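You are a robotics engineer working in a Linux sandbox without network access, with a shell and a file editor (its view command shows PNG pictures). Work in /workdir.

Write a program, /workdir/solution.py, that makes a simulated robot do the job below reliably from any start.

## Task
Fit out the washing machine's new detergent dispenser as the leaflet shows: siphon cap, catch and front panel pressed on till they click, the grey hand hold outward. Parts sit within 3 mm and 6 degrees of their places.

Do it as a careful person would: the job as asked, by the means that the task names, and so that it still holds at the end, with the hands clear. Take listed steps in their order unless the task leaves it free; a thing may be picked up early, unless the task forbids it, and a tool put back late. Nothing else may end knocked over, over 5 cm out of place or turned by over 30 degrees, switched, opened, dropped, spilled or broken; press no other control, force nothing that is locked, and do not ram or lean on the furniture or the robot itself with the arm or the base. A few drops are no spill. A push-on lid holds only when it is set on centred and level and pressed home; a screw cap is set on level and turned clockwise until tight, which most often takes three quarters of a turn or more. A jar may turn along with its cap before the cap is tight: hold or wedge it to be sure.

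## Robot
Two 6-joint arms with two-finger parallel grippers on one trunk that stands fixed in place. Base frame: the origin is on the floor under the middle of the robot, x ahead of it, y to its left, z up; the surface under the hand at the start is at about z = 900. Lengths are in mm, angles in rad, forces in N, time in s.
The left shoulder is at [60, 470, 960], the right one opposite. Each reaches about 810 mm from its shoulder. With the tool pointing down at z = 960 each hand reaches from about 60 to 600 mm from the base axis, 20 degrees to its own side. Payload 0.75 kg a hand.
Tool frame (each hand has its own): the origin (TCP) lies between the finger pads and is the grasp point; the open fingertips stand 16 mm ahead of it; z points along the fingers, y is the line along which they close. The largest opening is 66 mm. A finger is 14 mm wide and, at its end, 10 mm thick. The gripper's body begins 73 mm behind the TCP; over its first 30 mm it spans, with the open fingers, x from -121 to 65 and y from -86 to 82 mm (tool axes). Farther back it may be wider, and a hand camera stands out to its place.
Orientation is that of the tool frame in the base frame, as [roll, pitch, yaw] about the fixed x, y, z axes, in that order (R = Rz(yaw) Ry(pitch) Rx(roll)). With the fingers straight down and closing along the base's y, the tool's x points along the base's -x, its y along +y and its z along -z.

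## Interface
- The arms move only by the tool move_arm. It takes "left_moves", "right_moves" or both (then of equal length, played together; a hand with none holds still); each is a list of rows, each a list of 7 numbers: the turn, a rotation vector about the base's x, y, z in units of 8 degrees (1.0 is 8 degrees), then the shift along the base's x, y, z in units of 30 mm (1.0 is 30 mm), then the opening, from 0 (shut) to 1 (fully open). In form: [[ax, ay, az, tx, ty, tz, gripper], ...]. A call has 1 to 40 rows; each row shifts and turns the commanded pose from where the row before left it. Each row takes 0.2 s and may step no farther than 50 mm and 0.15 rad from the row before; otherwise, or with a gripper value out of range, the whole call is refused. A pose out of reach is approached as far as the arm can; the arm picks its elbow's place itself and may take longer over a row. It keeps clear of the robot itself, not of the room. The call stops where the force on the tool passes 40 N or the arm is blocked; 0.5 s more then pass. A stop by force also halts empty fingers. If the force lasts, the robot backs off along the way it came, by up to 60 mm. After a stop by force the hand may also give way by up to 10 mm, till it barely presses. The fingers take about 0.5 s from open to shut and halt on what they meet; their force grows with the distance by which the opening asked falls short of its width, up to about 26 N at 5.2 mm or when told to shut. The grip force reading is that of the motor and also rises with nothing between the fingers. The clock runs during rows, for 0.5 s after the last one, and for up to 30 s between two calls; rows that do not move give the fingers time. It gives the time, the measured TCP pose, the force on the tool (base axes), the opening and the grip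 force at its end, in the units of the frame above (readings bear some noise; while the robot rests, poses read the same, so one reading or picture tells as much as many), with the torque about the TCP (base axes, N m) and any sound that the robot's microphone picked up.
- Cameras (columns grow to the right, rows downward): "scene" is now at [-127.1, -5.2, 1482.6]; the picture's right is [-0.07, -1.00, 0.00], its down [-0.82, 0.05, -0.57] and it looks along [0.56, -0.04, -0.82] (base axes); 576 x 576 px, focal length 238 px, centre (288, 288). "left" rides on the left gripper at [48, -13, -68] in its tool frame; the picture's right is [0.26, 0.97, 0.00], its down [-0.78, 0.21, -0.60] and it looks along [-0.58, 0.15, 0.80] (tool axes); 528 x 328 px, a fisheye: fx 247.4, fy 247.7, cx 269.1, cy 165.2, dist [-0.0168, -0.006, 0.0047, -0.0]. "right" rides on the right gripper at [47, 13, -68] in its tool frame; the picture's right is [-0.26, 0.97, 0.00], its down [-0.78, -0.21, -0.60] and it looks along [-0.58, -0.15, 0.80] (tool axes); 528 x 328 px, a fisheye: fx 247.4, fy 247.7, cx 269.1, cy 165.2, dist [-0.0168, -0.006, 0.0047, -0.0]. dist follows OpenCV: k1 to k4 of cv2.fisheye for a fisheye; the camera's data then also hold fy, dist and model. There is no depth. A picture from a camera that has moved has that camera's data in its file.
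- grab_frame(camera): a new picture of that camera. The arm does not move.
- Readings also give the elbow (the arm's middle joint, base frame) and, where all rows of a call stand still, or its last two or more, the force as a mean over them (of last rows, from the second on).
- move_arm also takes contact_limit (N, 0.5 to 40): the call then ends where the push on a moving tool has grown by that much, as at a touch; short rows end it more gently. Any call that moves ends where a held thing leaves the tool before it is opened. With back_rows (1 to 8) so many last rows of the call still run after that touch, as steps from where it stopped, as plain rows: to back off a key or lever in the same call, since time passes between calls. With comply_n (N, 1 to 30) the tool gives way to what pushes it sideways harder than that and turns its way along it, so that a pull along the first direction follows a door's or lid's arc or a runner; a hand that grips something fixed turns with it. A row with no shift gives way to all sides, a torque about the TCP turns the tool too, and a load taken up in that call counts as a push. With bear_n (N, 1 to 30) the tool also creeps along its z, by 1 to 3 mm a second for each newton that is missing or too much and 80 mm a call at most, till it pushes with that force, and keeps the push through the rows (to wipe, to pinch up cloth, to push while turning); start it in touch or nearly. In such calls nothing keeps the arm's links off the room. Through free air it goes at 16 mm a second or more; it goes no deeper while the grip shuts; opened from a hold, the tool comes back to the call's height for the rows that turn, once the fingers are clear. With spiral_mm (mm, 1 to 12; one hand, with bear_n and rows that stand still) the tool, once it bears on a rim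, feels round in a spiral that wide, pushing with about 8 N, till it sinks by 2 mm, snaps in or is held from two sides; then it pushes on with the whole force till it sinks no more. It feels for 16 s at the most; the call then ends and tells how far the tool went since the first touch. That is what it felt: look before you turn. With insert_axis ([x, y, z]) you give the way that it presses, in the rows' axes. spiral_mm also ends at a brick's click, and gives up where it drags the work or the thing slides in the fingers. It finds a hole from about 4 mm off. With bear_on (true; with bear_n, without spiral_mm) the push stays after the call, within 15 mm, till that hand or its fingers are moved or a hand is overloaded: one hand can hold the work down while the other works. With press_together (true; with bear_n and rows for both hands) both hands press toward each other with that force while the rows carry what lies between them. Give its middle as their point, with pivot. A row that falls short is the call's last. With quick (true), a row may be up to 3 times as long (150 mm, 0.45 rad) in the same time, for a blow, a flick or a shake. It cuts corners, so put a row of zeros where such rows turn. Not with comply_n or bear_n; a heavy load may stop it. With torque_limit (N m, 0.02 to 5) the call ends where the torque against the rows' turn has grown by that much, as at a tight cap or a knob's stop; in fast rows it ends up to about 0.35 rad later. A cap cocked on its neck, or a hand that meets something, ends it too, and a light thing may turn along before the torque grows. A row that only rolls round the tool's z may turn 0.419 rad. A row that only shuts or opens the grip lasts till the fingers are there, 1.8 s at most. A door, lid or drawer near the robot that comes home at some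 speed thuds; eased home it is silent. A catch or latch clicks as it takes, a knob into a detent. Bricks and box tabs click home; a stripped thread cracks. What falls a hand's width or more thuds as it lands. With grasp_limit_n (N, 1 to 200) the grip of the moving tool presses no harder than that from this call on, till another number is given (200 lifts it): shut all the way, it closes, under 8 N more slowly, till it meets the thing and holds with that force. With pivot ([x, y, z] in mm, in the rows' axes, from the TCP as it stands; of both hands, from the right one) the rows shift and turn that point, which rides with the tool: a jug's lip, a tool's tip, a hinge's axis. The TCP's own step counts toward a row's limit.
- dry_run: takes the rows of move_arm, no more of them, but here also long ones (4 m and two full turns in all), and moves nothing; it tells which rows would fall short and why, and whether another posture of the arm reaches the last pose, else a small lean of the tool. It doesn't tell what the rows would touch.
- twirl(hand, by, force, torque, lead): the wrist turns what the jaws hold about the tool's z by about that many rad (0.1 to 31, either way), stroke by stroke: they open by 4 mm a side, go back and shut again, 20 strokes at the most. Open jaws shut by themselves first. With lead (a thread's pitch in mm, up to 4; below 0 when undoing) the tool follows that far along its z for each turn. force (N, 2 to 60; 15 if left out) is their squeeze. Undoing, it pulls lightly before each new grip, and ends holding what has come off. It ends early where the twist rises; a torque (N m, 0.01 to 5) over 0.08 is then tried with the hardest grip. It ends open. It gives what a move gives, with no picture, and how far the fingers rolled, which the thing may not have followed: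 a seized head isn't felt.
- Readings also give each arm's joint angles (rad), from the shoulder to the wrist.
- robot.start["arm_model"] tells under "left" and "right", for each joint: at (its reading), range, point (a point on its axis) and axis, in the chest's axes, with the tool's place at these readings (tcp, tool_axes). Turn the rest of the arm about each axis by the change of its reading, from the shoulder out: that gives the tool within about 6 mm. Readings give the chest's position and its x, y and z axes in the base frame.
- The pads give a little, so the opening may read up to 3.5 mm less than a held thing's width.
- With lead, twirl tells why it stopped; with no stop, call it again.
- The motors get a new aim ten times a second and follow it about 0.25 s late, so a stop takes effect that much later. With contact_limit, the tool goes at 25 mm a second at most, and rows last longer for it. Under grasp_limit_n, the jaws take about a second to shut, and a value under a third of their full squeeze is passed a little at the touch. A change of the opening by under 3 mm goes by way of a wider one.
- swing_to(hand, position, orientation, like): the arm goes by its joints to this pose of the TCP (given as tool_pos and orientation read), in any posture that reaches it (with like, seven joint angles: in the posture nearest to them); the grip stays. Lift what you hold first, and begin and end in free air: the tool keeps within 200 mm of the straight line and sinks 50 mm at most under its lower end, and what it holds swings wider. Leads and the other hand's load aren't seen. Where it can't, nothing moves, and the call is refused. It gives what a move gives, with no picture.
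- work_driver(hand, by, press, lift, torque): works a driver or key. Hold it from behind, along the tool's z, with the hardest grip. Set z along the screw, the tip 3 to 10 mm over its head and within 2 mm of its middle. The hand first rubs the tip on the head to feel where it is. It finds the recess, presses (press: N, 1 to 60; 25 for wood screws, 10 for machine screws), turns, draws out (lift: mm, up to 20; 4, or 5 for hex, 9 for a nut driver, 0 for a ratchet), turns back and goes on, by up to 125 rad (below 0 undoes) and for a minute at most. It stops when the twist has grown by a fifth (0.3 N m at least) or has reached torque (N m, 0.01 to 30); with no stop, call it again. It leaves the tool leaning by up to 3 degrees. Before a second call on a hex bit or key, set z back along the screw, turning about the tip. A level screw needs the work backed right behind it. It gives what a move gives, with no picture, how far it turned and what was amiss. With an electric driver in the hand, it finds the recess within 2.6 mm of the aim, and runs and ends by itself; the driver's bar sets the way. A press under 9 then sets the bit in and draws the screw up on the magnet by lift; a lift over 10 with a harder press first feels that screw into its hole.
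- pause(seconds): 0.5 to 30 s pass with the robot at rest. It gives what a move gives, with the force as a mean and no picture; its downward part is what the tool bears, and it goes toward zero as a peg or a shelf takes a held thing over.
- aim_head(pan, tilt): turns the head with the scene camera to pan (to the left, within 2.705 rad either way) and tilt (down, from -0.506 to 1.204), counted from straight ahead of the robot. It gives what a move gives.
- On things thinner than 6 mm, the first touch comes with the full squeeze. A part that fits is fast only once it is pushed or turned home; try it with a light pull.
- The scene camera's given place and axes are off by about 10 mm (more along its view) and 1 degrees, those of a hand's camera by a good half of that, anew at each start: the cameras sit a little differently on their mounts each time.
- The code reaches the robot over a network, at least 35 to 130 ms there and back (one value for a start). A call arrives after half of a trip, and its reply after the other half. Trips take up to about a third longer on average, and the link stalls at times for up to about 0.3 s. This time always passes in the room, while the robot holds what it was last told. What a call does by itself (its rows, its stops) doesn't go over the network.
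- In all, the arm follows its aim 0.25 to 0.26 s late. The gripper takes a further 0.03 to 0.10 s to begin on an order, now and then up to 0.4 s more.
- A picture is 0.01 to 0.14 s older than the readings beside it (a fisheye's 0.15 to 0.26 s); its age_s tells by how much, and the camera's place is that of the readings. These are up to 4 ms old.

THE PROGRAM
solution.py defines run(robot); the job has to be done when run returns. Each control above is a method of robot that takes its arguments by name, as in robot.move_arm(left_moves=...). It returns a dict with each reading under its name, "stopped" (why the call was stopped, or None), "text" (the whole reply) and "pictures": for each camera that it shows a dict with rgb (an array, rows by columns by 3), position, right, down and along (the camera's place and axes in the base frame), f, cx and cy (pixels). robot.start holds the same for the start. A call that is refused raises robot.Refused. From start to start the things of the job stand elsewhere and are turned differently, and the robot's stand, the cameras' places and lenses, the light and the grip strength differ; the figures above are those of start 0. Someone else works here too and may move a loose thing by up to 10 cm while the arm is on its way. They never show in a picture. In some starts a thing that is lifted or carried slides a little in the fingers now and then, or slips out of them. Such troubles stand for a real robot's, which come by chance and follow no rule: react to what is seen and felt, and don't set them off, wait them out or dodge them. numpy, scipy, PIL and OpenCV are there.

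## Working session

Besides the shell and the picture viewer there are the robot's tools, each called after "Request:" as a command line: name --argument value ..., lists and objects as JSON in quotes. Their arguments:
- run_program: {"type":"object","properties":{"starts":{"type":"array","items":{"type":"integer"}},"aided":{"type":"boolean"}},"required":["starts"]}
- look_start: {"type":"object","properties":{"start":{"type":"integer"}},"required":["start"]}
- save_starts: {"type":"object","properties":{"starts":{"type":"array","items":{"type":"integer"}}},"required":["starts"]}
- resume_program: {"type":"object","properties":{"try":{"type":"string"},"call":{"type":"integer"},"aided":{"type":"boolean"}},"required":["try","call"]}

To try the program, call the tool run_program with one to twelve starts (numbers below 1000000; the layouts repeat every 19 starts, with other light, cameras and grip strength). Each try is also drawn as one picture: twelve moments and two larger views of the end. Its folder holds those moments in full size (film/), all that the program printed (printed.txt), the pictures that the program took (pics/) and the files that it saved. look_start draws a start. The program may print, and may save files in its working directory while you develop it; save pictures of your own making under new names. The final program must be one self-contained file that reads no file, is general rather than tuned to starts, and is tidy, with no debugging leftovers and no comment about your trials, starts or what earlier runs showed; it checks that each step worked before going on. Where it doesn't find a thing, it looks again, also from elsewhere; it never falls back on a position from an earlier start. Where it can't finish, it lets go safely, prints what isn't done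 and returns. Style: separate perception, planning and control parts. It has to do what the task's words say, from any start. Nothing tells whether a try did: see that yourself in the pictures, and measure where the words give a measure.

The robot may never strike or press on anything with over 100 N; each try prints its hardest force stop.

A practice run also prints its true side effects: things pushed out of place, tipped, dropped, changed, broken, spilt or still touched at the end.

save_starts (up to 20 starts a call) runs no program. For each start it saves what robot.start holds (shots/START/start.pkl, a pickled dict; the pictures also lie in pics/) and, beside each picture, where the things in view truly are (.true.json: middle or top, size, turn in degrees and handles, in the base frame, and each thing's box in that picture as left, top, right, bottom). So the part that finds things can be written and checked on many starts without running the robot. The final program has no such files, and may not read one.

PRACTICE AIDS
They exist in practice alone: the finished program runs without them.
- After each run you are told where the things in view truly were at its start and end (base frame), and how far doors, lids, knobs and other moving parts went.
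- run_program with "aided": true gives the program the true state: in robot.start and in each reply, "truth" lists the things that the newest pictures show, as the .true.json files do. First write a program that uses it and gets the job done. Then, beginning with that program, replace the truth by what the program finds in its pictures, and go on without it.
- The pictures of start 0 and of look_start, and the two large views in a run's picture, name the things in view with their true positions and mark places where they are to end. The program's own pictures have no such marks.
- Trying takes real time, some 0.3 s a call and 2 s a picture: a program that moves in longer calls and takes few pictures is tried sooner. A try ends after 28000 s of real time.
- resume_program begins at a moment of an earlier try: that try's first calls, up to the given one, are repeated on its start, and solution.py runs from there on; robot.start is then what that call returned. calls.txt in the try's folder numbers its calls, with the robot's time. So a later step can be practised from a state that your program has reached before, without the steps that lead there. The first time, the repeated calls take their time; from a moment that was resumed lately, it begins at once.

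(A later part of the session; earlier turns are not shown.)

```bash
cd /workdir && ls -la . src dev runs && wc -l src/*.py && cat src/a_geometry.py src/b_robot.py
```

```text
.:
total 48
drwxr-xr-x 10 agent agent 4096 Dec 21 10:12 .
drwxr-xr-x 22 root  root  4096 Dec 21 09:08 ..
drwxr-xr-x  2 agent agent 4096 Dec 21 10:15 dev
drwxr-xr-x  2 agent agent 4096 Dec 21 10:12 old
drwxr-xr-x  2 agent agent 4096 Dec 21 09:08 pics
drwxr-xr-x  6 agent agent 4096 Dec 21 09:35 runs
drwxr-xr-x 21 agent agent 4096 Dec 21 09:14 shots
-rw-r--r--  1 agent agent 6501 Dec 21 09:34 solution.py
drwxr-xr-x  2 agent agent 4096 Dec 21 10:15 src
drwxr-xr-x  3 agent agent 4096 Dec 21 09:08 start0
drwxr-xr-x  2 agent agent 4096 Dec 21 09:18 view

dev:
total 119716
drwxr-xr-x  2 agent agent      4096 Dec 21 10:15 .
drwxr-xr-x 10 agent agent      4096 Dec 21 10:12 ..
-rw-r--r--  1 agent agent     43161 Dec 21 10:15 _all.py
-rw-r--r--  1 agent agent      5166 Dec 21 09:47 ba.py
-rw-r--r--  1 agent agent      3435 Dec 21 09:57 ba2.py
-rw-r--r--  1 agent agent       308 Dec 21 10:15 core.py
-rw-r--r--  1 agent agent 107424233 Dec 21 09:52 disp_ba.pkl
-rw-r--r--  1 agent agent      6026 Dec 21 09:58 disp_ba2.pkl
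-rw-r--r--  1 agent agent  14773719 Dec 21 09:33 disp_views.pkl
-rw-r--r--  1 agent agent       906 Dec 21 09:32 g1.py
-rw-r--r--  1 agent agent       930 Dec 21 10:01 g10.py
-rw-r--r--  1 agent agent       326 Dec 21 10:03 g11.py
-rw-r--r--  1 agent agent       677 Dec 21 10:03 g12.py
-rw-r--r--  1 agent agent      1490 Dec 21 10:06 g13.py
-rw-r--r--  1 agent agent      2139 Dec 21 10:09 g14.py
-rw-r--r--  1 agent agent       739 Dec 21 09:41 g2.py
-rw-r--r--  1 agent agent      2140 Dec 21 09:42 g3.py
-rw-r--r--  1 agent agent      1854 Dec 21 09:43 g4.py
-rw-r--r--  1 agent agent       711 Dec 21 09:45 g5.py
-rw-r--r--  1 agent agent      1235 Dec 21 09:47 g6.py
-rw-r--r--  1 agent agent       504 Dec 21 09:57 g7.py
-rw-r--r--  1 agent agent      1379 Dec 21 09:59 g8.py
-rw-r--r--  1 agent agent      1708 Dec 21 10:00 g9.py
-rw-r--r--  1 agent agent      1067 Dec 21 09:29 geo0.py
-rw-r--r--  1 agent agent      1797 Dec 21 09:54 maps.py
-rw-r--r--  1 agent agent      1406 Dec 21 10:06 parts.py
-rw-r--r--  1 agent agent    199640 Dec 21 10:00 poses.pkl
-rw-r--r--  1 agent agent       985 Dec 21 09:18 sheet.py
-rw-r--r--  1 agent agent      1058 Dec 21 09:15 summ.py
-rw-r--r--  1 agent agent       585 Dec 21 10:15 t1.py
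-rw-r--r--  1 agent agent      2309 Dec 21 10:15 tools.py
-rw-r--r--  1 agent agent       304 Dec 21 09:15 v1.py
-rw-r--r--  1 agent agent      6230 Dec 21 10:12 vis0.py
-rw-r--r--  1 agent agent      5079 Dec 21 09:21 xlib.py
-rw-r--r--  1 agent agent       960 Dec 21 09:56 z1.py

runs:
total 24
drwxr-xr-x  6 agent agent 4096 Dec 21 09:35 .
drwxr-xr-x 10 agent agent 4096 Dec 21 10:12 ..
drwxr-xr-x  3 agent agent 4096 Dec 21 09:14 002_start1
drwxr-xr-x  4 agent agent 4096 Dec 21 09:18 003_start0
drwxr-xr-x  4 agent agent 4096 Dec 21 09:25 004_start6
drwxr-xr-x  4 agent agent 4096 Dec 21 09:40 005_start3

src:
total 56
drwxr-xr-x  2 agent agent  4096 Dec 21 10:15 .
drwxr-xr-x 10 agent agent  4096 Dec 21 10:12 ..
-rw-r--r--  1 agent agent 10614 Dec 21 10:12 a_geometry.py
-rw-r--r--  1 agent agent  5811 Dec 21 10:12 b_robot.py
-rw-r--r--  1 agent agent  3572 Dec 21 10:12 c_things.py
-rw-r--r--  1 agent agent 11265 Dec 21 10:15 d_pictures.py
-rw-r--r--  1 agent agent 11899 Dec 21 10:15 e_world.py
  241 src/a_geometry.py
  121 src/b_robot.py
   72 src/c_things.py
  215 src/d_pictures.py
  244 src/e_world.py
  893 total
"""Fit out a detergent dispenser with its flap, siphon cap, cover, catch and front panel.

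Lengths are in mm and angles in rad. A pose is a 4 x 4 matrix, in the base frame
unless its name says otherwise; a step is a shift and a rotation vector. The file
has four parts: geometry, perception, planning and control.
"""
import itertools
from dataclasses import dataclass, replace

import cv2
import numpy as np
from scipy.spatial import ConvexHull
from scipy.spatial.transform import Rotation

# =============================================================================
# Geometry: poses and shapes
# =============================================================================
X, Y, Z = np.eye(3)
DEG = np.pi / 180
COUNTER = 900.0


def turn(vector):
    return cv2.Rodrigues(np.asarray(vector, float))[0]


def pose(position=(0, 0, 0), rotation=np.eye(3)):
    position = np.asarray(position, float)
    result = np.zeros(np.broadcast_shapes(position.shape[:-1], rotation.shape[:-2]) + (4, 4))
    result[..., :3, :3], result[..., :3, 3], result[..., 3, 3] = rotation, position, 1
    return result


def about(axis, angle):
    """Rotation matrices about a unit axis, for any array of angles."""
    angle = np.asarray(angle, float)[..., None, None]
    cross = np.cross(np.eye(3), axis)
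    return np.eye(3) + np.sin(angle) * cross + (1 - np.cos(angle)) * (cross @ cross)


def on_counter(x, y, yaw):
    x, y, yaw = np.broadcast_arrays(x, y, yaw)
    return pose(np.stack([x, y, np.full(x.shape, COUNTER)], -1), about(Z, yaw))


def inverse(frame):
    back = np.swapaxes(frame[..., :3, :3], -1, -2)
    return pose(-(back @ frame[..., :3, 3:])[..., 0], back)


def apply(frame, points):
    """Points (a single one, or rows of them) carried by one frame or by many."""
    points = np.asarray(points, float)
    origin = frame[..., :3, 3] if points.ndim == 1 else frame[..., None, :3, 3]
    return points @ np.swapaxes(frame[..., :3, :3], -1, -2) + origin


def nudged(frame, step):
    """The frame shifted by step[:3] and turned about its own origin by step[3:]."""
    return pose(frame[:3, 3] + step[:3], turn(step[3:]) @ frame[:3, :3])


def step_between(start, end):
    rotation = Rotation.from_matrix(end[:3, :3] @ start[:3, :3].T)
    return np.r_[end[:3, 3] - start[:3, 3], rotation.as_rotvec()]


def between(start, end, count):
    """So many poses on the straight way from start to end, both included."""
    step = step_between(start, end)
    return np.array([nudged(start, step * share) for share in np.linspace(0, 1, count)])


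def shifted(frame, shift):
    return pose(frame[..., :3, 3] + shift, frame[..., :3, :3])


def yaw_of(frame):
    return np.arctan2(frame[..., 1, 0], frame[..., 0, 0])


def wrapped(angle):
    return (angle + np.pi) % (2 * np.pi) - np.pi


def length(vectors):
    return np.sqrt((vectors * vectors).sum(-1))


def unit(vectors):
    return vectors / (length(vectors)[..., None] + 1e-12)


def spread(shift, angle):
    """Covariance of a pose from the standard deviations of its shift and turn."""
    return np.diag(np.r_[np.broadcast_to(shift, 3), np.broadcast_to(angle, 3)] ** 2)


def turned_spread(covariance, frame):
    both = np.kron(np.eye(2), frame[:3, :3])
    return both @ covariance @ both.T


@dataclass
class Edges:
    """Points on the outlines of a shape, as one eye sees them."""
    point: np.ndarray
    tangent: np.ndarray
    inward: np.ndarray
    outermost: np.ndarray  # nothing of the shape lies behind it
    of_top: np.ndarray  # it bounds a face that looks up

    def __len__(self):
        return len(self.point)

    def __getitem__(self, chosen):
        return Edges(*(column[chosen] for column in vars(self).values()))


class Shape:
    """A union of boxes (x0, x1, y0, y1, z0, z1, rounding) and upright
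    cylinders (x, y, radius, z0, z1, rounding)."""

    def __init__(self, boxes=(), cylinders=(), spacing=1.5):
        self.boxes = np.array(boxes, float).reshape(-1, 7)
        self.cylinders = np.array(cylinders, float).reshape(-1, 6)
        self.spacing = spacing
        self.low, self.high = self.boxes[:, 0:6:2], self.boxes[:, 1:6:2]
        rows = [edge for box in self.boxes for edge in self._box_edges(box)]
        rows += [edge for cylinder in self.cylinders for edge in self._rims(cylinder)]
        point, tangent, first, second, rounding = (np.concatenate(a) for a in zip(*rows))
        keep = np.all([self.distance(point + 0.3 * (a * first + b * second)) > 0
                       for a, b in ((1, -1), (-1, 1), (1, 1))], axis=0)
        self.point, self.tangent, self.first, self.second, self.rounding = (
            a[keep] for a in (point, tangent, first, second, rounding))
        self.bounds = np.array([self.point.min(0), self.point.max(0)])
        self.middle = self.bounds.mean(0)
        self.radius = length(self.bounds[1] - self.middle)
        self.corners = np.array(list(itertools.product(*self.bounds.T)))

    def _stations(self, start, end):
        count = max(1, round((end - start) / self.spacing))
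        return start + (np.arange(count) + 0.5) * (end - start) / count

    def _box_edges(self, box):
        limits, rounding = box[:6].reshape(3, 2), box[6]
        for along, (a, b) in enumerate(((1, 2), (2, 0), (0, 1))):
            stations = self._stations(limits[along, 0] + rounding, limits[along, 1] - rounding)
            for i, j in itertools.product((0, 1), repeat=2):
                point = np.zeros((len(stations), 3))
                point[:, along], point[:, a], point[:, b] = stations, limits[a, i], limits[b, j]
                axes = np.eye(3)[[along, a, b]] * [[1], [2 * i - 1], [2 * j - 1]]
                yield (point, *(np.tile(axis, (len(point), 1)) for axis in axes),
                       np.full(len(point), rounding))

    def _rims(self, cylinder):
        x, y, radius, bottom, top, rounding = cylinder
        angle = self._stations(0, 2 * np.pi * radius) / radius
        outward = np.c_[np.cos(angle), np.sin(angle), 0 * angle]
        for height, side in ((bottom, -1), (top, 1)):
            yield (outward * radius + (x, y, height), np.cross(Z, outward), outward,
                   np.tile(side * Z, (len(angle), 1)), np.full(len(angle), rounding))

    def samples(self, count, inset=0.0):
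        """So many points on the edges, far apart, drawn into the shape by inset."""
        chosen, gap = [], length(self.point - self.middle)
        for _ in range(count):
            chosen.append(gap.argmax())
            distance = length(self.point - self.point[chosen[-1]])
            gap = np.minimum(gap, distance) if len(chosen) > 1 else distance
        return (self.point - inset * (self.first + self.second))[chosen]

    def distance(self, points):
        """How far the points lie outside the shape (below zero inside)."""
        points = points[:, None]
        x, y, radius, bottom, top, _ = self.cylinders.T
        radial = np.hypot(points[..., 0] - x, points[..., 1] - y) - radius
        axial = np.maximum(bottom - points[..., 2], points[..., 2] - top)
        beyond = np.concatenate([np.maximum(self.low - points, points - self.high),
                                 np.stack([radial, axial, np.full_like(axial, -1e3)], -1)], 1)
        return (length(np.maximum(beyond, 0)) + np.minimum(beyond.max(-1), 0)).min(1)

    def crosses(self, starts, ends, margin=0.0):
        """Which of the straight lines from starts to ends pass through the shape."""
        ray = ends - starts
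        ray[np.abs(ray) < 1e-9] = 1e-9
        a = (self.low - margin - starts[:, None]) / ray[:, None]
        b = (self.high + margin - starts[:, None]) / ray[:, None]
        enter, leave = np.minimum(a, b).max(-1), np.maximum(a, b).min(-1)
        crossed = (np.maximum(enter, 0) < np.minimum(leave, 1)).any(1)
        for x, y, radius, bottom, top, _ in self.cylinders:
            offset, flat = starts[:, :2] - (x, y), ray[:, :2]
            caps = (np.array([bottom - margin, top + margin]) - starts[:, 2:]) / ray[:, 2:]
            first, last = np.maximum(caps.min(1), 0), np.minimum(caps.max(1), 1)
            nearest = np.clip(-(offset * flat).sum(1) / (flat * flat).sum(1), first, last)
            crossed |= (first < last) & (length(offset + nearest[:, None] * flat) < radius + margin)
        return crossed

    def _outlines(self, eye):
        """All outlines for an eye, hidden ones too, and beside each a point just outside."""
        sight = unit(eye - self.point)
        faces_1, faces_2 = (sight * self.first).sum(1) > 0, (sight * self.second).sum(1) > 0
        corner = self.first + self.second
        across = unit(np.cross(self.tangent, sight))
        across *= np.sign((across * corner).sum(1))[:, None]
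        of_top = np.where(faces_1, self.first[:, 2], self.second[:, 2]) > 0.5
        columns = (self.point + self.rounding[:, None] * (across - corner), self.tangent, -across,
                   of_top, self.point + 0.2 * across)
        rows = [[column[faces_1 != faces_2] for column in columns]]
        for x, y, radius, bottom, top, rounding in self.cylinders:
            height = self._stations(bottom + rounding, top - rounding)[:, None]
            bearing = np.arctan2(eye[1] - y, eye[0] - x)
            opening = np.arccos(min(1, radius / np.hypot(eye[0] - x, eye[1] - y)))
            for angle in (bearing - opening, bearing + opening):
                outward = np.array([np.cos(angle), np.sin(angle), 0]) + 0 * height
                side = outward * radius + (x, y, 0) + height * Z
                rows.append((side, Z + 0 * side, -outward, np.zeros(len(side), bool),
                             side + 0.2 * outward))
        return [np.concatenate(column) for column in zip(*rows)]

    def edges_from(self, eye):
        point, tangent, inward, of_top, beside = self._outlines(eye)
        behind = beside + unit(beside - eye) * 2 * self.radius
        edges = Edges(point, tangent, inward, ~self.crosses(beside, behind), of_top)
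        return edges[~self.crosses(beside, eye + 0 * beside)]


class Hull:
    """The convex hull of some points."""

    def __init__(self, points):
        self.planes = np.unique(ConvexHull(points).equations.round(5), axis=0)

    def crosses(self, starts, ends, margin=0.0):
        normal, offset = self.planes[:, :3].T, self.planes[:, 3]
        outside, rate = starts @ normal + offset - margin, (ends - starts) @ normal
        reach = -outside / np.where(np.abs(rate) < 1e-9, 1e-9, rate)
        enter = np.where(rate < 0, reach, 0).max(1)
        return np.maximum(enter, 0) < np.minimum(np.where(rate >= 0, reach, 1).min(1), 1)


# =============================================================================
# Geometry: the robot
# =============================================================================
HANDS = ("left", "right")
OTHER = {"left": "right", "right": "left"}
SHOULDER = {"left": np.array([60.0, 470.0, 960.0]), "right": np.array([60.0, -470.0, 960.0])}
UPPER_ARM, FOREARM, HAND_LENGTH = np.array([60.0, 0.0, 300.0]), 300.0, 200.0
JOINT_LOW = np.array([-1.6, -1.2, 0.50, -1.5, 0.30, -2.85])
JOINT_HIGH = np.array([1.6, 1.15, 2.85, 1.5, 2.10, 2.85])
FULLY_OPEN = 66.0
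DOWN = np.diag([-1.0, 1.0, -1.0])
TIP_X = 2.7  # the middle of the fingertips, along the tool's x
PAD = np.array([2.0, 0.0, 9.0])  # where the fingers hold, in the tool frame


def chain(hand, joints):
    """Tool pose, elbow and wrist for one set of joint angles or for many."""
    q = np.moveaxis(np.asarray(joints, float), -1, 0)
    swing = about(Z, q[0])
    elbow = SHOULDER[hand] + swing @ about(Y, q[1]) @ UPPER_ARM
    forearm = swing @ about(Y, q[1] + q[2])
    wrist = elbow + forearm[..., 2] * FOREARM
    rotation = forearm @ about(Z, q[3]) @ about(Y, q[4]) @ about(Z, q[5])
    return pose(wrist + rotation[..., 2] * HAND_LENGTH, rotation), elbow, wrist


def tool_at(hand, joints):
    return chain(hand, joints)[0]


def joints_for(hand, tool):
    """Elbow-up joint angles; for a pose out of reach the arm comes out straight."""
    wrist = tool[..., :3, 3] - tool[..., :3, 2] * HAND_LENGTH - SHOULDER[hand]
    upper, kink = length(UPPER_ARM), np.arctan2(UPPER_ARM[0], UPPER_ARM[2])
    cosine = (length(wrist) ** 2 - upper ** 2 - FOREARM ** 2) / (2 * upper * FOREARM)
    bend = np.arccos(np.clip(cosine, -1, 1))
    swing = np.arctan2(wrist[..., 1], wrist[..., 0])
    pitch = (np.arctan2(length(wrist[..., :2]), wrist[..., 2])
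             - np.arctan2(FOREARM * np.sin(bend), upper + FOREARM * np.cos(bend)))
    rest = about(Y, -pitch - bend) @ about(Z, -swing) @ tool[..., :3, :3]
    return np.stack([swing, pitch - kink, bend + kink,
                     np.arctan2(rest[..., 1, 2], rest[..., 0, 2]),
                     np.arccos(np.clip(rest[..., 2, 2], -1, 1)),
                     np.arctan2(rest[..., 2, 1], -rest[..., 2, 0])], -1)


def room_in(joints):
    """How far the joint nearest to the end of its working range is from it."""
    return np.minimum(joints - JOINT_LOW, JOINT_HIGH - joints).min(-1)


def jacobian(hand, joints):
    tools = tool_at(hand, joints + 1e-5 * np.eye(7, 6, -1))
    return np.array([step_between(tools[0], tool) for tool in tools[1:]]).T / 1e-5


def _finger_hulls():
    """One finger, with y counted outward from its pad."""
    wedge = [(x, y, 16) for x in (-4.85, 4.85) for y in (0, 2.3)]
    wedge += [(17, 5.4, -40), (16.3, 25, -39), (-26, 5.9, -45), (-26, 22, -45)]
    root = [(x, y, z) for x, z in ((17, -39), (-26, -44), (-33, -66), (17, -76), (-33, -76))
            for y in (0.097 * (16 - z), 27)]
    knuckle = [(14.5 + 10.5 * np.cos(a), y, 10.5 * np.sin(a) - 52)
               for a in np.arange(12) * np.pi / 6 for y in (6, 26.5)]
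    return [Hull(np.array(points) + TIP_X * X) for points in (wedge, root, knuckle)]


FINGER = _finger_hulls()
HAND_BODY = Shape([(-45, 32, -88, 88, -108, -75, 0), (-123, -30, -30, 30, -130, -90, 0)],
                  [(0, 0, 42, -240, -100, 0)], spacing=20)


def hand_hides(points, eye, opening, margin, body=True):
    """Which points a hand hides from an eye, all in its tool frame."""
    eye = eye + 0 * points
    hidden = HAND_BODY.crosses(points, eye, margin) if body else np.zeros(len(points), bool)
    for side, hull in itertools.product((-1, 1), FINGER):
        ends = [a * (1, side, 1) - opening / 2 * Y for a in (points, eye)]
        hidden |= hull.crosses(*ends, margin)
    return hidden


def finger_edges(opening):
    """The outlines of both fingers that their own camera sees."""
    rows = []
    for side in (-1, 1):
        corners = np.array([(4.85, 0, 16), (-4.85, 0, 16), (-26.06, 5.75, -45),
                            (4.85, 2.3, 16), (13.3, 19.09, -24.5)])
        corners = (corners + (TIP_X, opening / 2, 0)) * (1, side, 1)
        for a, b, inward, count in ((0, 1, -Z, 10), (3, 4, -side * Y, 40), (1, 2, X, 40)):
            share = (np.arange(count)[:, None] + 0.5) / count
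            along = corners[b] - corners[a]
            rows.append((corners[a] + share * along, unit(along) + 0 * share, inward + 0 * share,
                         np.ones(count, bool), np.zeros(count, bool)))
    return Edges(*(np.concatenate(column) for column in zip(*rows)))


def hand_balls(opening):
    """Balls (x, y, z, radius) that fill a hand, in its tool frame."""
    balls = []
    for z, radius in ((14, 2), (9, 3), (3, 4), (-5, 5), (-14, 7), (-26, 9), (-40, 12), (-58, 14)):
        front, back = 4.85 + 0.22 * (16 - z), -4.85 - 0.35 * (16 - z)
        y = opening / 2 + 2.3 + 0.41 * (16 - max(z, -42)) - radius * 0.9
        balls += [(x + TIP_X, side * y, z, radius) for side in (-1, 1)
                  for x in np.linspace(back + radius, front - radius, 3)]
    balls += [(x, y, -92, 22) for x in (-24, 12) for y in np.linspace(-68, 68, 5)]
    balls += [(46, 0, -90, 22), (-62, 0, -108, 28), (-98, 0, -108, 28)]
    balls += [(0, 0, z, 44) for z in (-135, -170, -205)]
    return np.array(balls, float)


def arm_balls(hand, joints, opening):
    """Middles (for each set of joint angles) and radii of balls that fill an arm."""
    tool, elbow, wrist = chain(hand, joints)
    balls = hand_balls(opening)
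    links = [a + (b - a) * share for a, b in ((SHOULDER[hand], elbow), (elbow, wrist))
             for share in (0.3, 0.45, 0.6, 0.8, 1.0)]
    middles = np.concatenate([apply(tool, balls[:, :3]), np.stack(links, -2)], -2)
    return middles, np.r_[balls[:, 3], np.full(len(links), 42.0)]
```

```bash
cd /workdir && cat src/c_things.py src/d_pictures.py
```

```text
# =============================================================================
# Geometry: the things of the job
# =============================================================================
@dataclass(frozen=True)
class Hold:
    """A place for the finger pads on a thing, in the thing's frame."""
    point: tuple
    closing: float  # the way the fingers close, in degrees from the thing's x
    width: float


@dataclass(frozen=True, eq=False)
class Kind:
    """What is known of a thing beforehand. Its frame stands on the middle of its foot."""
    name: str
    colour: str
    shape: Shape
    holds: tuple = ()
    turns: tuple = (0, 180)  # turns about its z, in degrees, that leave it the same
    seat: tuple = None  # its place in the dispenser's frame
    entry: float = 0.0  # how far over its seat it first meets the dispenser
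    clicks: bool = False
    rest: float = 0.0  # how far over the counter it waits

    def __repr__(self):
        return self.name


def _dispenser_shape():
    boxes = [(-92, 118, -70, 70, 0, 3, 0), (-118, -91, -50, 50, 0, 5, 0)]
    boxes += [(x, x + 3, -70, 70, 0, 45, 0) for x in (-92, 115)]
    boxes += [(-92, 118, y, y + 3, 0, 45, 0) for y in (-70, -14, 37, 67)]
    # Guide ribs for the flap, end ribs and ledges for the cover.
    boxes += [(x, x + 2.6, y, y + 6.5, 1, 44, 0) for x in (28.1, 35.3) for y in (-68, -19.5)]
    boxes += [(x, x + 2.5, y, y + 5, 1, 44, 0) for x in (-76.5, 8) for y in (-12, 33)]
    boxes += [(-73, 7, y, y + 4.8, 1, 31, 0) for y in (-12, 33.2)]
    # Block and post for the catch, tongue for the panel.
    boxes += [(76.5, 117, 39, 69, 1, 39, 0), (82, 94, 49.5, 57.5, 37, 49.5, 0),
              (83.5, 92.5, 51, 56, 39, 51, 0), (-110, -104, -30, 30, 1, 26, 1.2)]
    pipe = [(81, 13.2, 5, 1, 38.5, 0), (81, 13.2, 3.5, 1, 40, 0), (81, 13.2, 9.5, 1, 8.7, 0)]
    return Shape(boxes, pipe, spacing=2.5)


DISPENSER = Kind(
    "dispenser", "white", _dispenser_shape(), turns=(0,),
    holds=tuple(Hold((x, y, 38), 90, 3) for x in (-55, -15, 60, 98) for y in (-68.5, -12.5))
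    + tuple(Hold((x, 68.5, 38), 90, 3) for x in (-55, -5, 45))
    + tuple(Hold((x, -40, 38), 0, 3) for x in (-90.5, 116.5)))
FLAP = Kind(
    "flap", "blue", Shape([(-1.5, 1.5, -26, 26, 0, 40, 0.3), (-5, 5, -17, 17, 39, 60, 2)]),
    holds=(Hold((0, 0, 50), 0, 10),), seat=(33, -40.5, 3), entry=42, rest=6)
CAP = Kind(
    "siphon cap", "blue", Shape(cylinders=[(0, 0, 9, 0, 52, 1.5)]),
    holds=tuple(Hold((0, 0, 41), closing, 18) for closing in range(0, 180, 30)),
    turns=tuple(range(0, 360, 30)), seat=(81, 13.2, 8.7), entry=31.3, clicks=True)
COVER = Kind(
    "cover", "purple", Shape([(-40, 40, -23, 23, 0, 4, 0.7), (-15, 15, -5, 5, 1, 28, 2)]),
    holds=(Hold((0, 0, 17), 90, 10),), seat=(-33, 13, 31), entry=14)
CATCH = Kind(
    "catch", "green", Shape([(-9.5, 9.5, -7.5, 7.5, 0, 19, 0.3), (-17, 17, -8.5, 8.5, 18, 22, 1.2)]),
    holds=(Hold((0, 0, 17), 90, 17),), seat=(88, 53.5, 39), entry=12, clicks=True)
PANEL = Kind(
    "front panel", "white", Shape([(-9, 9, -80, 80, 0, 68, 0.7), (-17, -8, -50, 50, 44, 60, 2.5)],
                                  spacing=2.5),
    holds=(Hold((-4, 0, 53), 0, 26),), turns=(0,), seat=(-107, 0, 5), entry=21, clicks=True)
STAND = Kind(
    "flap stand", "white", Shape([(-22, 22, -35, 35, 0, 6, 0.5), (2, 5, -26, 26, 1, 22, 0.3),
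                                  (-5, -2, -26, 26, 1, 22, 0.3)]))
PARTS = (FLAP, CAP, COVER, CATCH, PANEL)  # in the leaflet's order
KINDS = (DISPENSER, PANEL, COVER, CATCH, FLAP, CAP, STAND)  # the plainest to see first


# =============================================================================
# Perception: pictures
# =============================================================================
# For each colour, the mix of white-balanced red, green and blue that sets it off.
MIXES = {"blue": (-0.5, 0, 0.5), "green": (-0.45, 0.9, -0.45), "purple": (0, -0.9, 0.9),
         "white": (-1.6, 0, 1.2), "dark": (-0.3, -0.3, -0.3)}
WHITE_TINT = np.array([0.28, -0.03])  # white against the wood: blueness and greenness


def ramp(value, low, high):
    return np.clip((value - low) / (high - low), 0, 1)


class Picture:
    """One picture with its lens. Points are given in the camera's frame."""

    def __init__(self, name, data):
        self.name = name
        axes = np.array([data["right"], data["down"], data["along"]], float).T
        self.read_pose = pose(data["position"], Rotation.from_matrix(axes).as_matrix())
        self.focal = np.array([data["f"], data.get("fy", data["f"])])
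        self.centre = np.array([data["cx"], data["cy"]])
        self.bend = data.get("dist")
        self.rgb = cv2.GaussianBlur(data["rgb"].astype(np.float32), (0, 0), 0.6)
        self.size = np.array(self.rgb.shape[1::-1])
        red, green, blue = np.moveaxis(np.log(self.rgb + 6), -1, 0)
        self.tint = np.stack([blue - red, green - (red + blue) / 2], -1)
        self.shade = self.rgb.mean(-1)
        self.shade /= np.percentile(self.shade, 80)
        self.share, self.layers = {}, {}

    def balance(self, wood):
        """Sort the pixels into colours, given the tint of the counter's wood."""
        u, v = np.moveaxis(self.tint - wood, -1, 0).astype(np.float32)
        lit = ramp(self.shade, 0.3, 0.45)
        plain, bluish = lit * (1 - ramp(np.abs(v), 0.08, 0.18)), ramp(np.abs(u), 0.08, 0.18)
        self.share = {"wood": plain * (1 - bluish),
                      "white": plain * bluish * (u > 0) * (1 - ramp(u, 0.5, 0.7)),
                      "blue": ramp(u, 0.5, 0.85) * ramp(v, -0.25, -0.15),
                      "green": ramp(v, 0.15, 0.4) * ramp(u, 0, 0.15),
                      "purple": ramp(-v, 0.12, 0.25) * ramp(u, 0.2, 0.35),
                      "dark": 1 - lit}
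        u, v = wood + WHITE_TINT
        balanced = self.rgb * np.exp([u / 2, -v, -u / 2]) / np.percentile(self.rgb, 80)
        self.layers = {colour: np.dstack([balanced @ mix, self.shade]).astype(np.float32)
                       for colour, mix in MIXES.items()}

    def project(self, points):
        if self.bend is None:
            return points[..., :2] / np.maximum(points[..., 2:], 1) * self.focal + self.centre
        radius = length(points[..., :2]) + 1e-9
        angle = np.arctan2(radius, points[..., 2])
        angle = np.where(angle < 1.07, angle * np.polyval([*self.bend[::-1], 1], angle ** 2), 9)
        return points[..., :2] * (angle / radius)[..., None] * self.focal + self.centre

    def shows(self, pixels, border=3):
        return ((pixels >= border) & (pixels < self.size - 1 - border)).all(-1)

    def read(self, layer, pixels):
        """A layer's values at the nearest pixels."""
        column, row = np.moveaxis(np.clip(pixels + 0.5, 0, self.size - 1).astype(int), -1, 0)
        return layer[row, column]

    def cover(self, points, grow=0):
        """The pixels inside the hull of some points."""
        mask = np.zeros(self.shade.shape, np.uint8)
        pixels = self.project(points)
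        pixels = pixels[self.shows(pixels, -300)]
        if len(pixels) > 2:
            cv2.fillConvexPoly(mask, cv2.convexHull(np.rint(pixels).astype(np.int32)), 1)
        return cv2.dilate(mask, np.ones((2 * grow + 1, 2 * grow + 1))) > 0


class Probe:
    """Where the picture has edges, across each edge of a shape placed before the camera."""

    def __init__(self, picture, edges, colour, place, reach):
        points = apply(place, edges.point)
        pixels = picture.project(points)
        shown = picture.shows(pixels)
        edges, points, pixels = edges[shown], points[shown], pixels[shown]
        self.count = len(edges)
        if not self.count:
            return
        # How each pixel moves when its point moves along the camera's axes.
        flow = (picture.project(points[:, None] + 0.01 * np.eye(3)) - pixels[:, None]) / 0.01
        along, inward = (np.einsum("ij,ijk->ik", way @ place[:3, :3].T, flow)
                         for way in (edges.tangent, edges.inward))
        along = unit(along)
        across = along[:, ::-1] * (-1, 1)
        across *= np.where((across * inward).sum(1) < 0, -1, 1)[:, None]
        by_shift = np.einsum("ijk,ik->ij", flow, across)
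        # The last column lets all outlines swell or shrink a little, as blur makes them.
        self.slopes = np.c_[by_shift, np.cross(points - place[:3, 3], by_shift), np.ones(len(edges))]

        stations = np.arange(-reach - 1, reach + 1.1, 0.5)
        lines = pixels[:, None] + stations[:, None] * across[:, None]
        profile = sum(cv2.remap(picture.layers[colour], np.float32(lines + side * along[:, None]),
                                None, cv2.INTER_LINEAR, borderMode=cv2.BORDER_REPLICATE)
                      for side in (-1.5, 0, 1.5)) / 3
        tinted, shaded = np.moveaxis(profile[:, 2:] - profile[:, :-2], -1, 0)
        outermost, of_top = edges.outermost[:, None], edges.of_top[:, None]
        if colour == "white":
            inner = np.where(of_top, np.maximum(shaded, -0.3 * shaded), 0.6 * np.abs(shaded))
            rise = np.where(outermost, np.maximum(tinted, 0) + 0.25 * np.abs(shaded), inner)
        else:
            rise = np.where(outermost, np.maximum(tinted, 0), 0.5 * np.abs(shaded))
        before, here, after = rise[:, :-2], rise[:, 1:-1], rise[:, 2:]
        peak = (here > before) & (here >= after)
        between_stations = 0.25 * (before - after) / np.minimum(before + after - 2 * here, -1e-6)
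        self.offsets = np.where(peak, stations[2:-2] + between_stations, 0)
        self.strength = np.where(peak, here ** 2 / (here ** 2 + 0.04 ** 2), 0)
        self.telling = edges.outermost | (edges.of_top & (colour == "white"))

    def likelihood(self, step, width):
        miss = self.offsets - (self.slopes @ step)[:, None]
        return self.strength * np.exp(-0.5 * (miss / width) ** 2)


@dataclass
class Match:
    """How well a shape fits a picture."""
    place: np.ndarray  # in the camera's frame
    covariance: np.ndarray
    quality: float  # about the share of its outlines that lie on edges of the picture
    surprise: float  # squared standard deviations from the guess
    count: int

    @property
    def merit(self):
        return self.quality - 0.002 * self.surprise


def fit_edges(picture, edges, colour, guess, prior, place, widths):
    """Draw a shape from place onto the picture's edges, looking ever less widely for them."""
    known = np.diag(np.full(7, 0.25 ** -2))
    known[:6, :6] = np.linalg.inv(prior)
    for width in widths:
        probe = Probe(picture, edges, colour, place, np.ceil(2.5 * width))
        if probe.count < 8:
            return Match(place, prior, 0, 0, 0)
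        step, strayed = np.zeros(7), np.r_[step_between(guess, place), 0]
        for _ in range(5):
            likelihood = probe.likelihood(step, width)
            total = likelihood.sum(1)
            weight = total / (total + 0.25) * np.where(probe.telling, 1, 0.4) / (2 * width ** 2)
            target = (likelihood * probe.offsets).sum(1) / (total + 1e-9)
            weighted = probe.slopes.T * weight
            information = weighted @ probe.slopes + known
            step = np.linalg.solve(information, weighted @ target - known @ strayed)
        place = nudged(place, step[:6])
    agreement = probe.likelihood(step, 1.0).max(1)[probe.telling]
    strayed = step_between(guess, place)
    return Match(place, np.linalg.inv(information)[:6, :6], agreement.sum() / (len(agreement) + 2),
                 strayed @ known[:6, :6] @ strayed, probe.count)


def match_shape(picture, edges_at, colour, guess, prior):
    """The best fit near a guess; edges_at gives the edges in sight for a place."""
    edges = edges_at(guess)
    if len(edges) < 8:
        return Match(guess, prior, 0, 0, 0)
    steps = np.random.default_rng(0).multivariate_normal(np.zeros(6), prior, 24)
    starts = np.array([guess] + [nudged(guess, 1.2 * step) for step in steps])
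    pixels = picture.project(apply(starts, edges.point[::max(1, len(edges) // 12)]))
    doubt = np.median(length(pixels[1:] - pixels[0]))
    few = edges[::len(edges) // 150 + 1]
    widths = (6, 3.5, 2, 1.2) if doubt > 5 else (3.5, 2, 1.2)
    rough = max((fit_edges(picture, few, colour, guess, prior, start, widths)
                 for start in starts[:int(np.clip(1.5 * doubt, 2, 25))]), key=lambda m: m.merit)
    return fit_edges(picture, edges_at(rough.place), colour, guess, prior, rough.place,
                     (1.5, 1, 0.8))


def likely_places(picture, from_base, kind, rest, area, ignored, count=3):
    """Places in an area of the counter where a thing, resting so, would cover its colour
    and little more. Pixels that are ignored tell nothing either way."""
    shape, own = kind.shape, picture.share[kind.colour] * ~ignored
    pace = np.clip(shape.radius / 14, 3, 8)
    spots = np.stack(np.meshgrid(*(np.arange(low, high, pace) for low, high in area),
                                 COUNTER + apply(rest, shape.middle)[2]), -1).reshape(-1, 3)
    pixels = picture.project(apply(from_base, spots))
    spots = spots[picture.shows(pixels) & (picture.read(own, pixels) > 0.4)]
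    if not len(spots):
        return []

    inside = apply(rest, shape.samples(36, inset=1.5 if kind.colour != "white" else 2.5))
    inside = inside[inside[:, 2] > 3 * kind.rest]
    corners = apply(rest, shape.corners)
    low, high = corners.min(0), corners.max(0)
    gap = 3 + 1.5 * np.median(length(apply(from_base, spots))) / picture.focal[0]
    ring = np.array([(x, y, z) for z in (0, high[2]) for x, y in itertools.product(
        *(np.linspace(a - gap, b + gap, 5) for a, b in zip(low[:2], high[:2])))
        if not (low[0] - gap < x < high[0] + gap and low[1] - gap < y < high[1] + gap)])
    inner = np.where(ignored, 0.3, own)
    outer = np.where(ignored, -0.1, 0.3 * picture.share["wood"] - own)

    yaws = np.arange(0, np.pi, max(5 * DEG, 1.5 * pace / length(high - low) * 2))
    scores = np.zeros((len(yaws), len(spots)))
    for score, yaw in zip(scores, yaws):
        places = from_base @ on_counter(spots[:, 0], spots[:, 1], yaw)
        pixels = picture.project(apply(places, inside))
        score += np.where(picture.shows(pixels), picture.read(inner, pixels), 0.3).mean(1)
        good = score > 0.45
        around = picture.read(outer, picture.project(apply(places[good], ring)))
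        score[good] += around.reshape(-1, 2, len(ring) // 2).max(1).mean(1)
    found = []
    while len(found) < count and scores.max() > 0.5:
        turned, at = np.unravel_index(scores.argmax(), scores.shape)
        found.append((scores.max(), on_counter(*spots[at, :2], yaws[turned]) @ rest))
        alike = np.abs(wrapped(2 * (yaws - yaws[turned]))) < 50 * DEG
        scores[np.ix_(alike | (len(kind.turns) > 2), length(spots - spots[at]) < 25)] = 0
    return found
```

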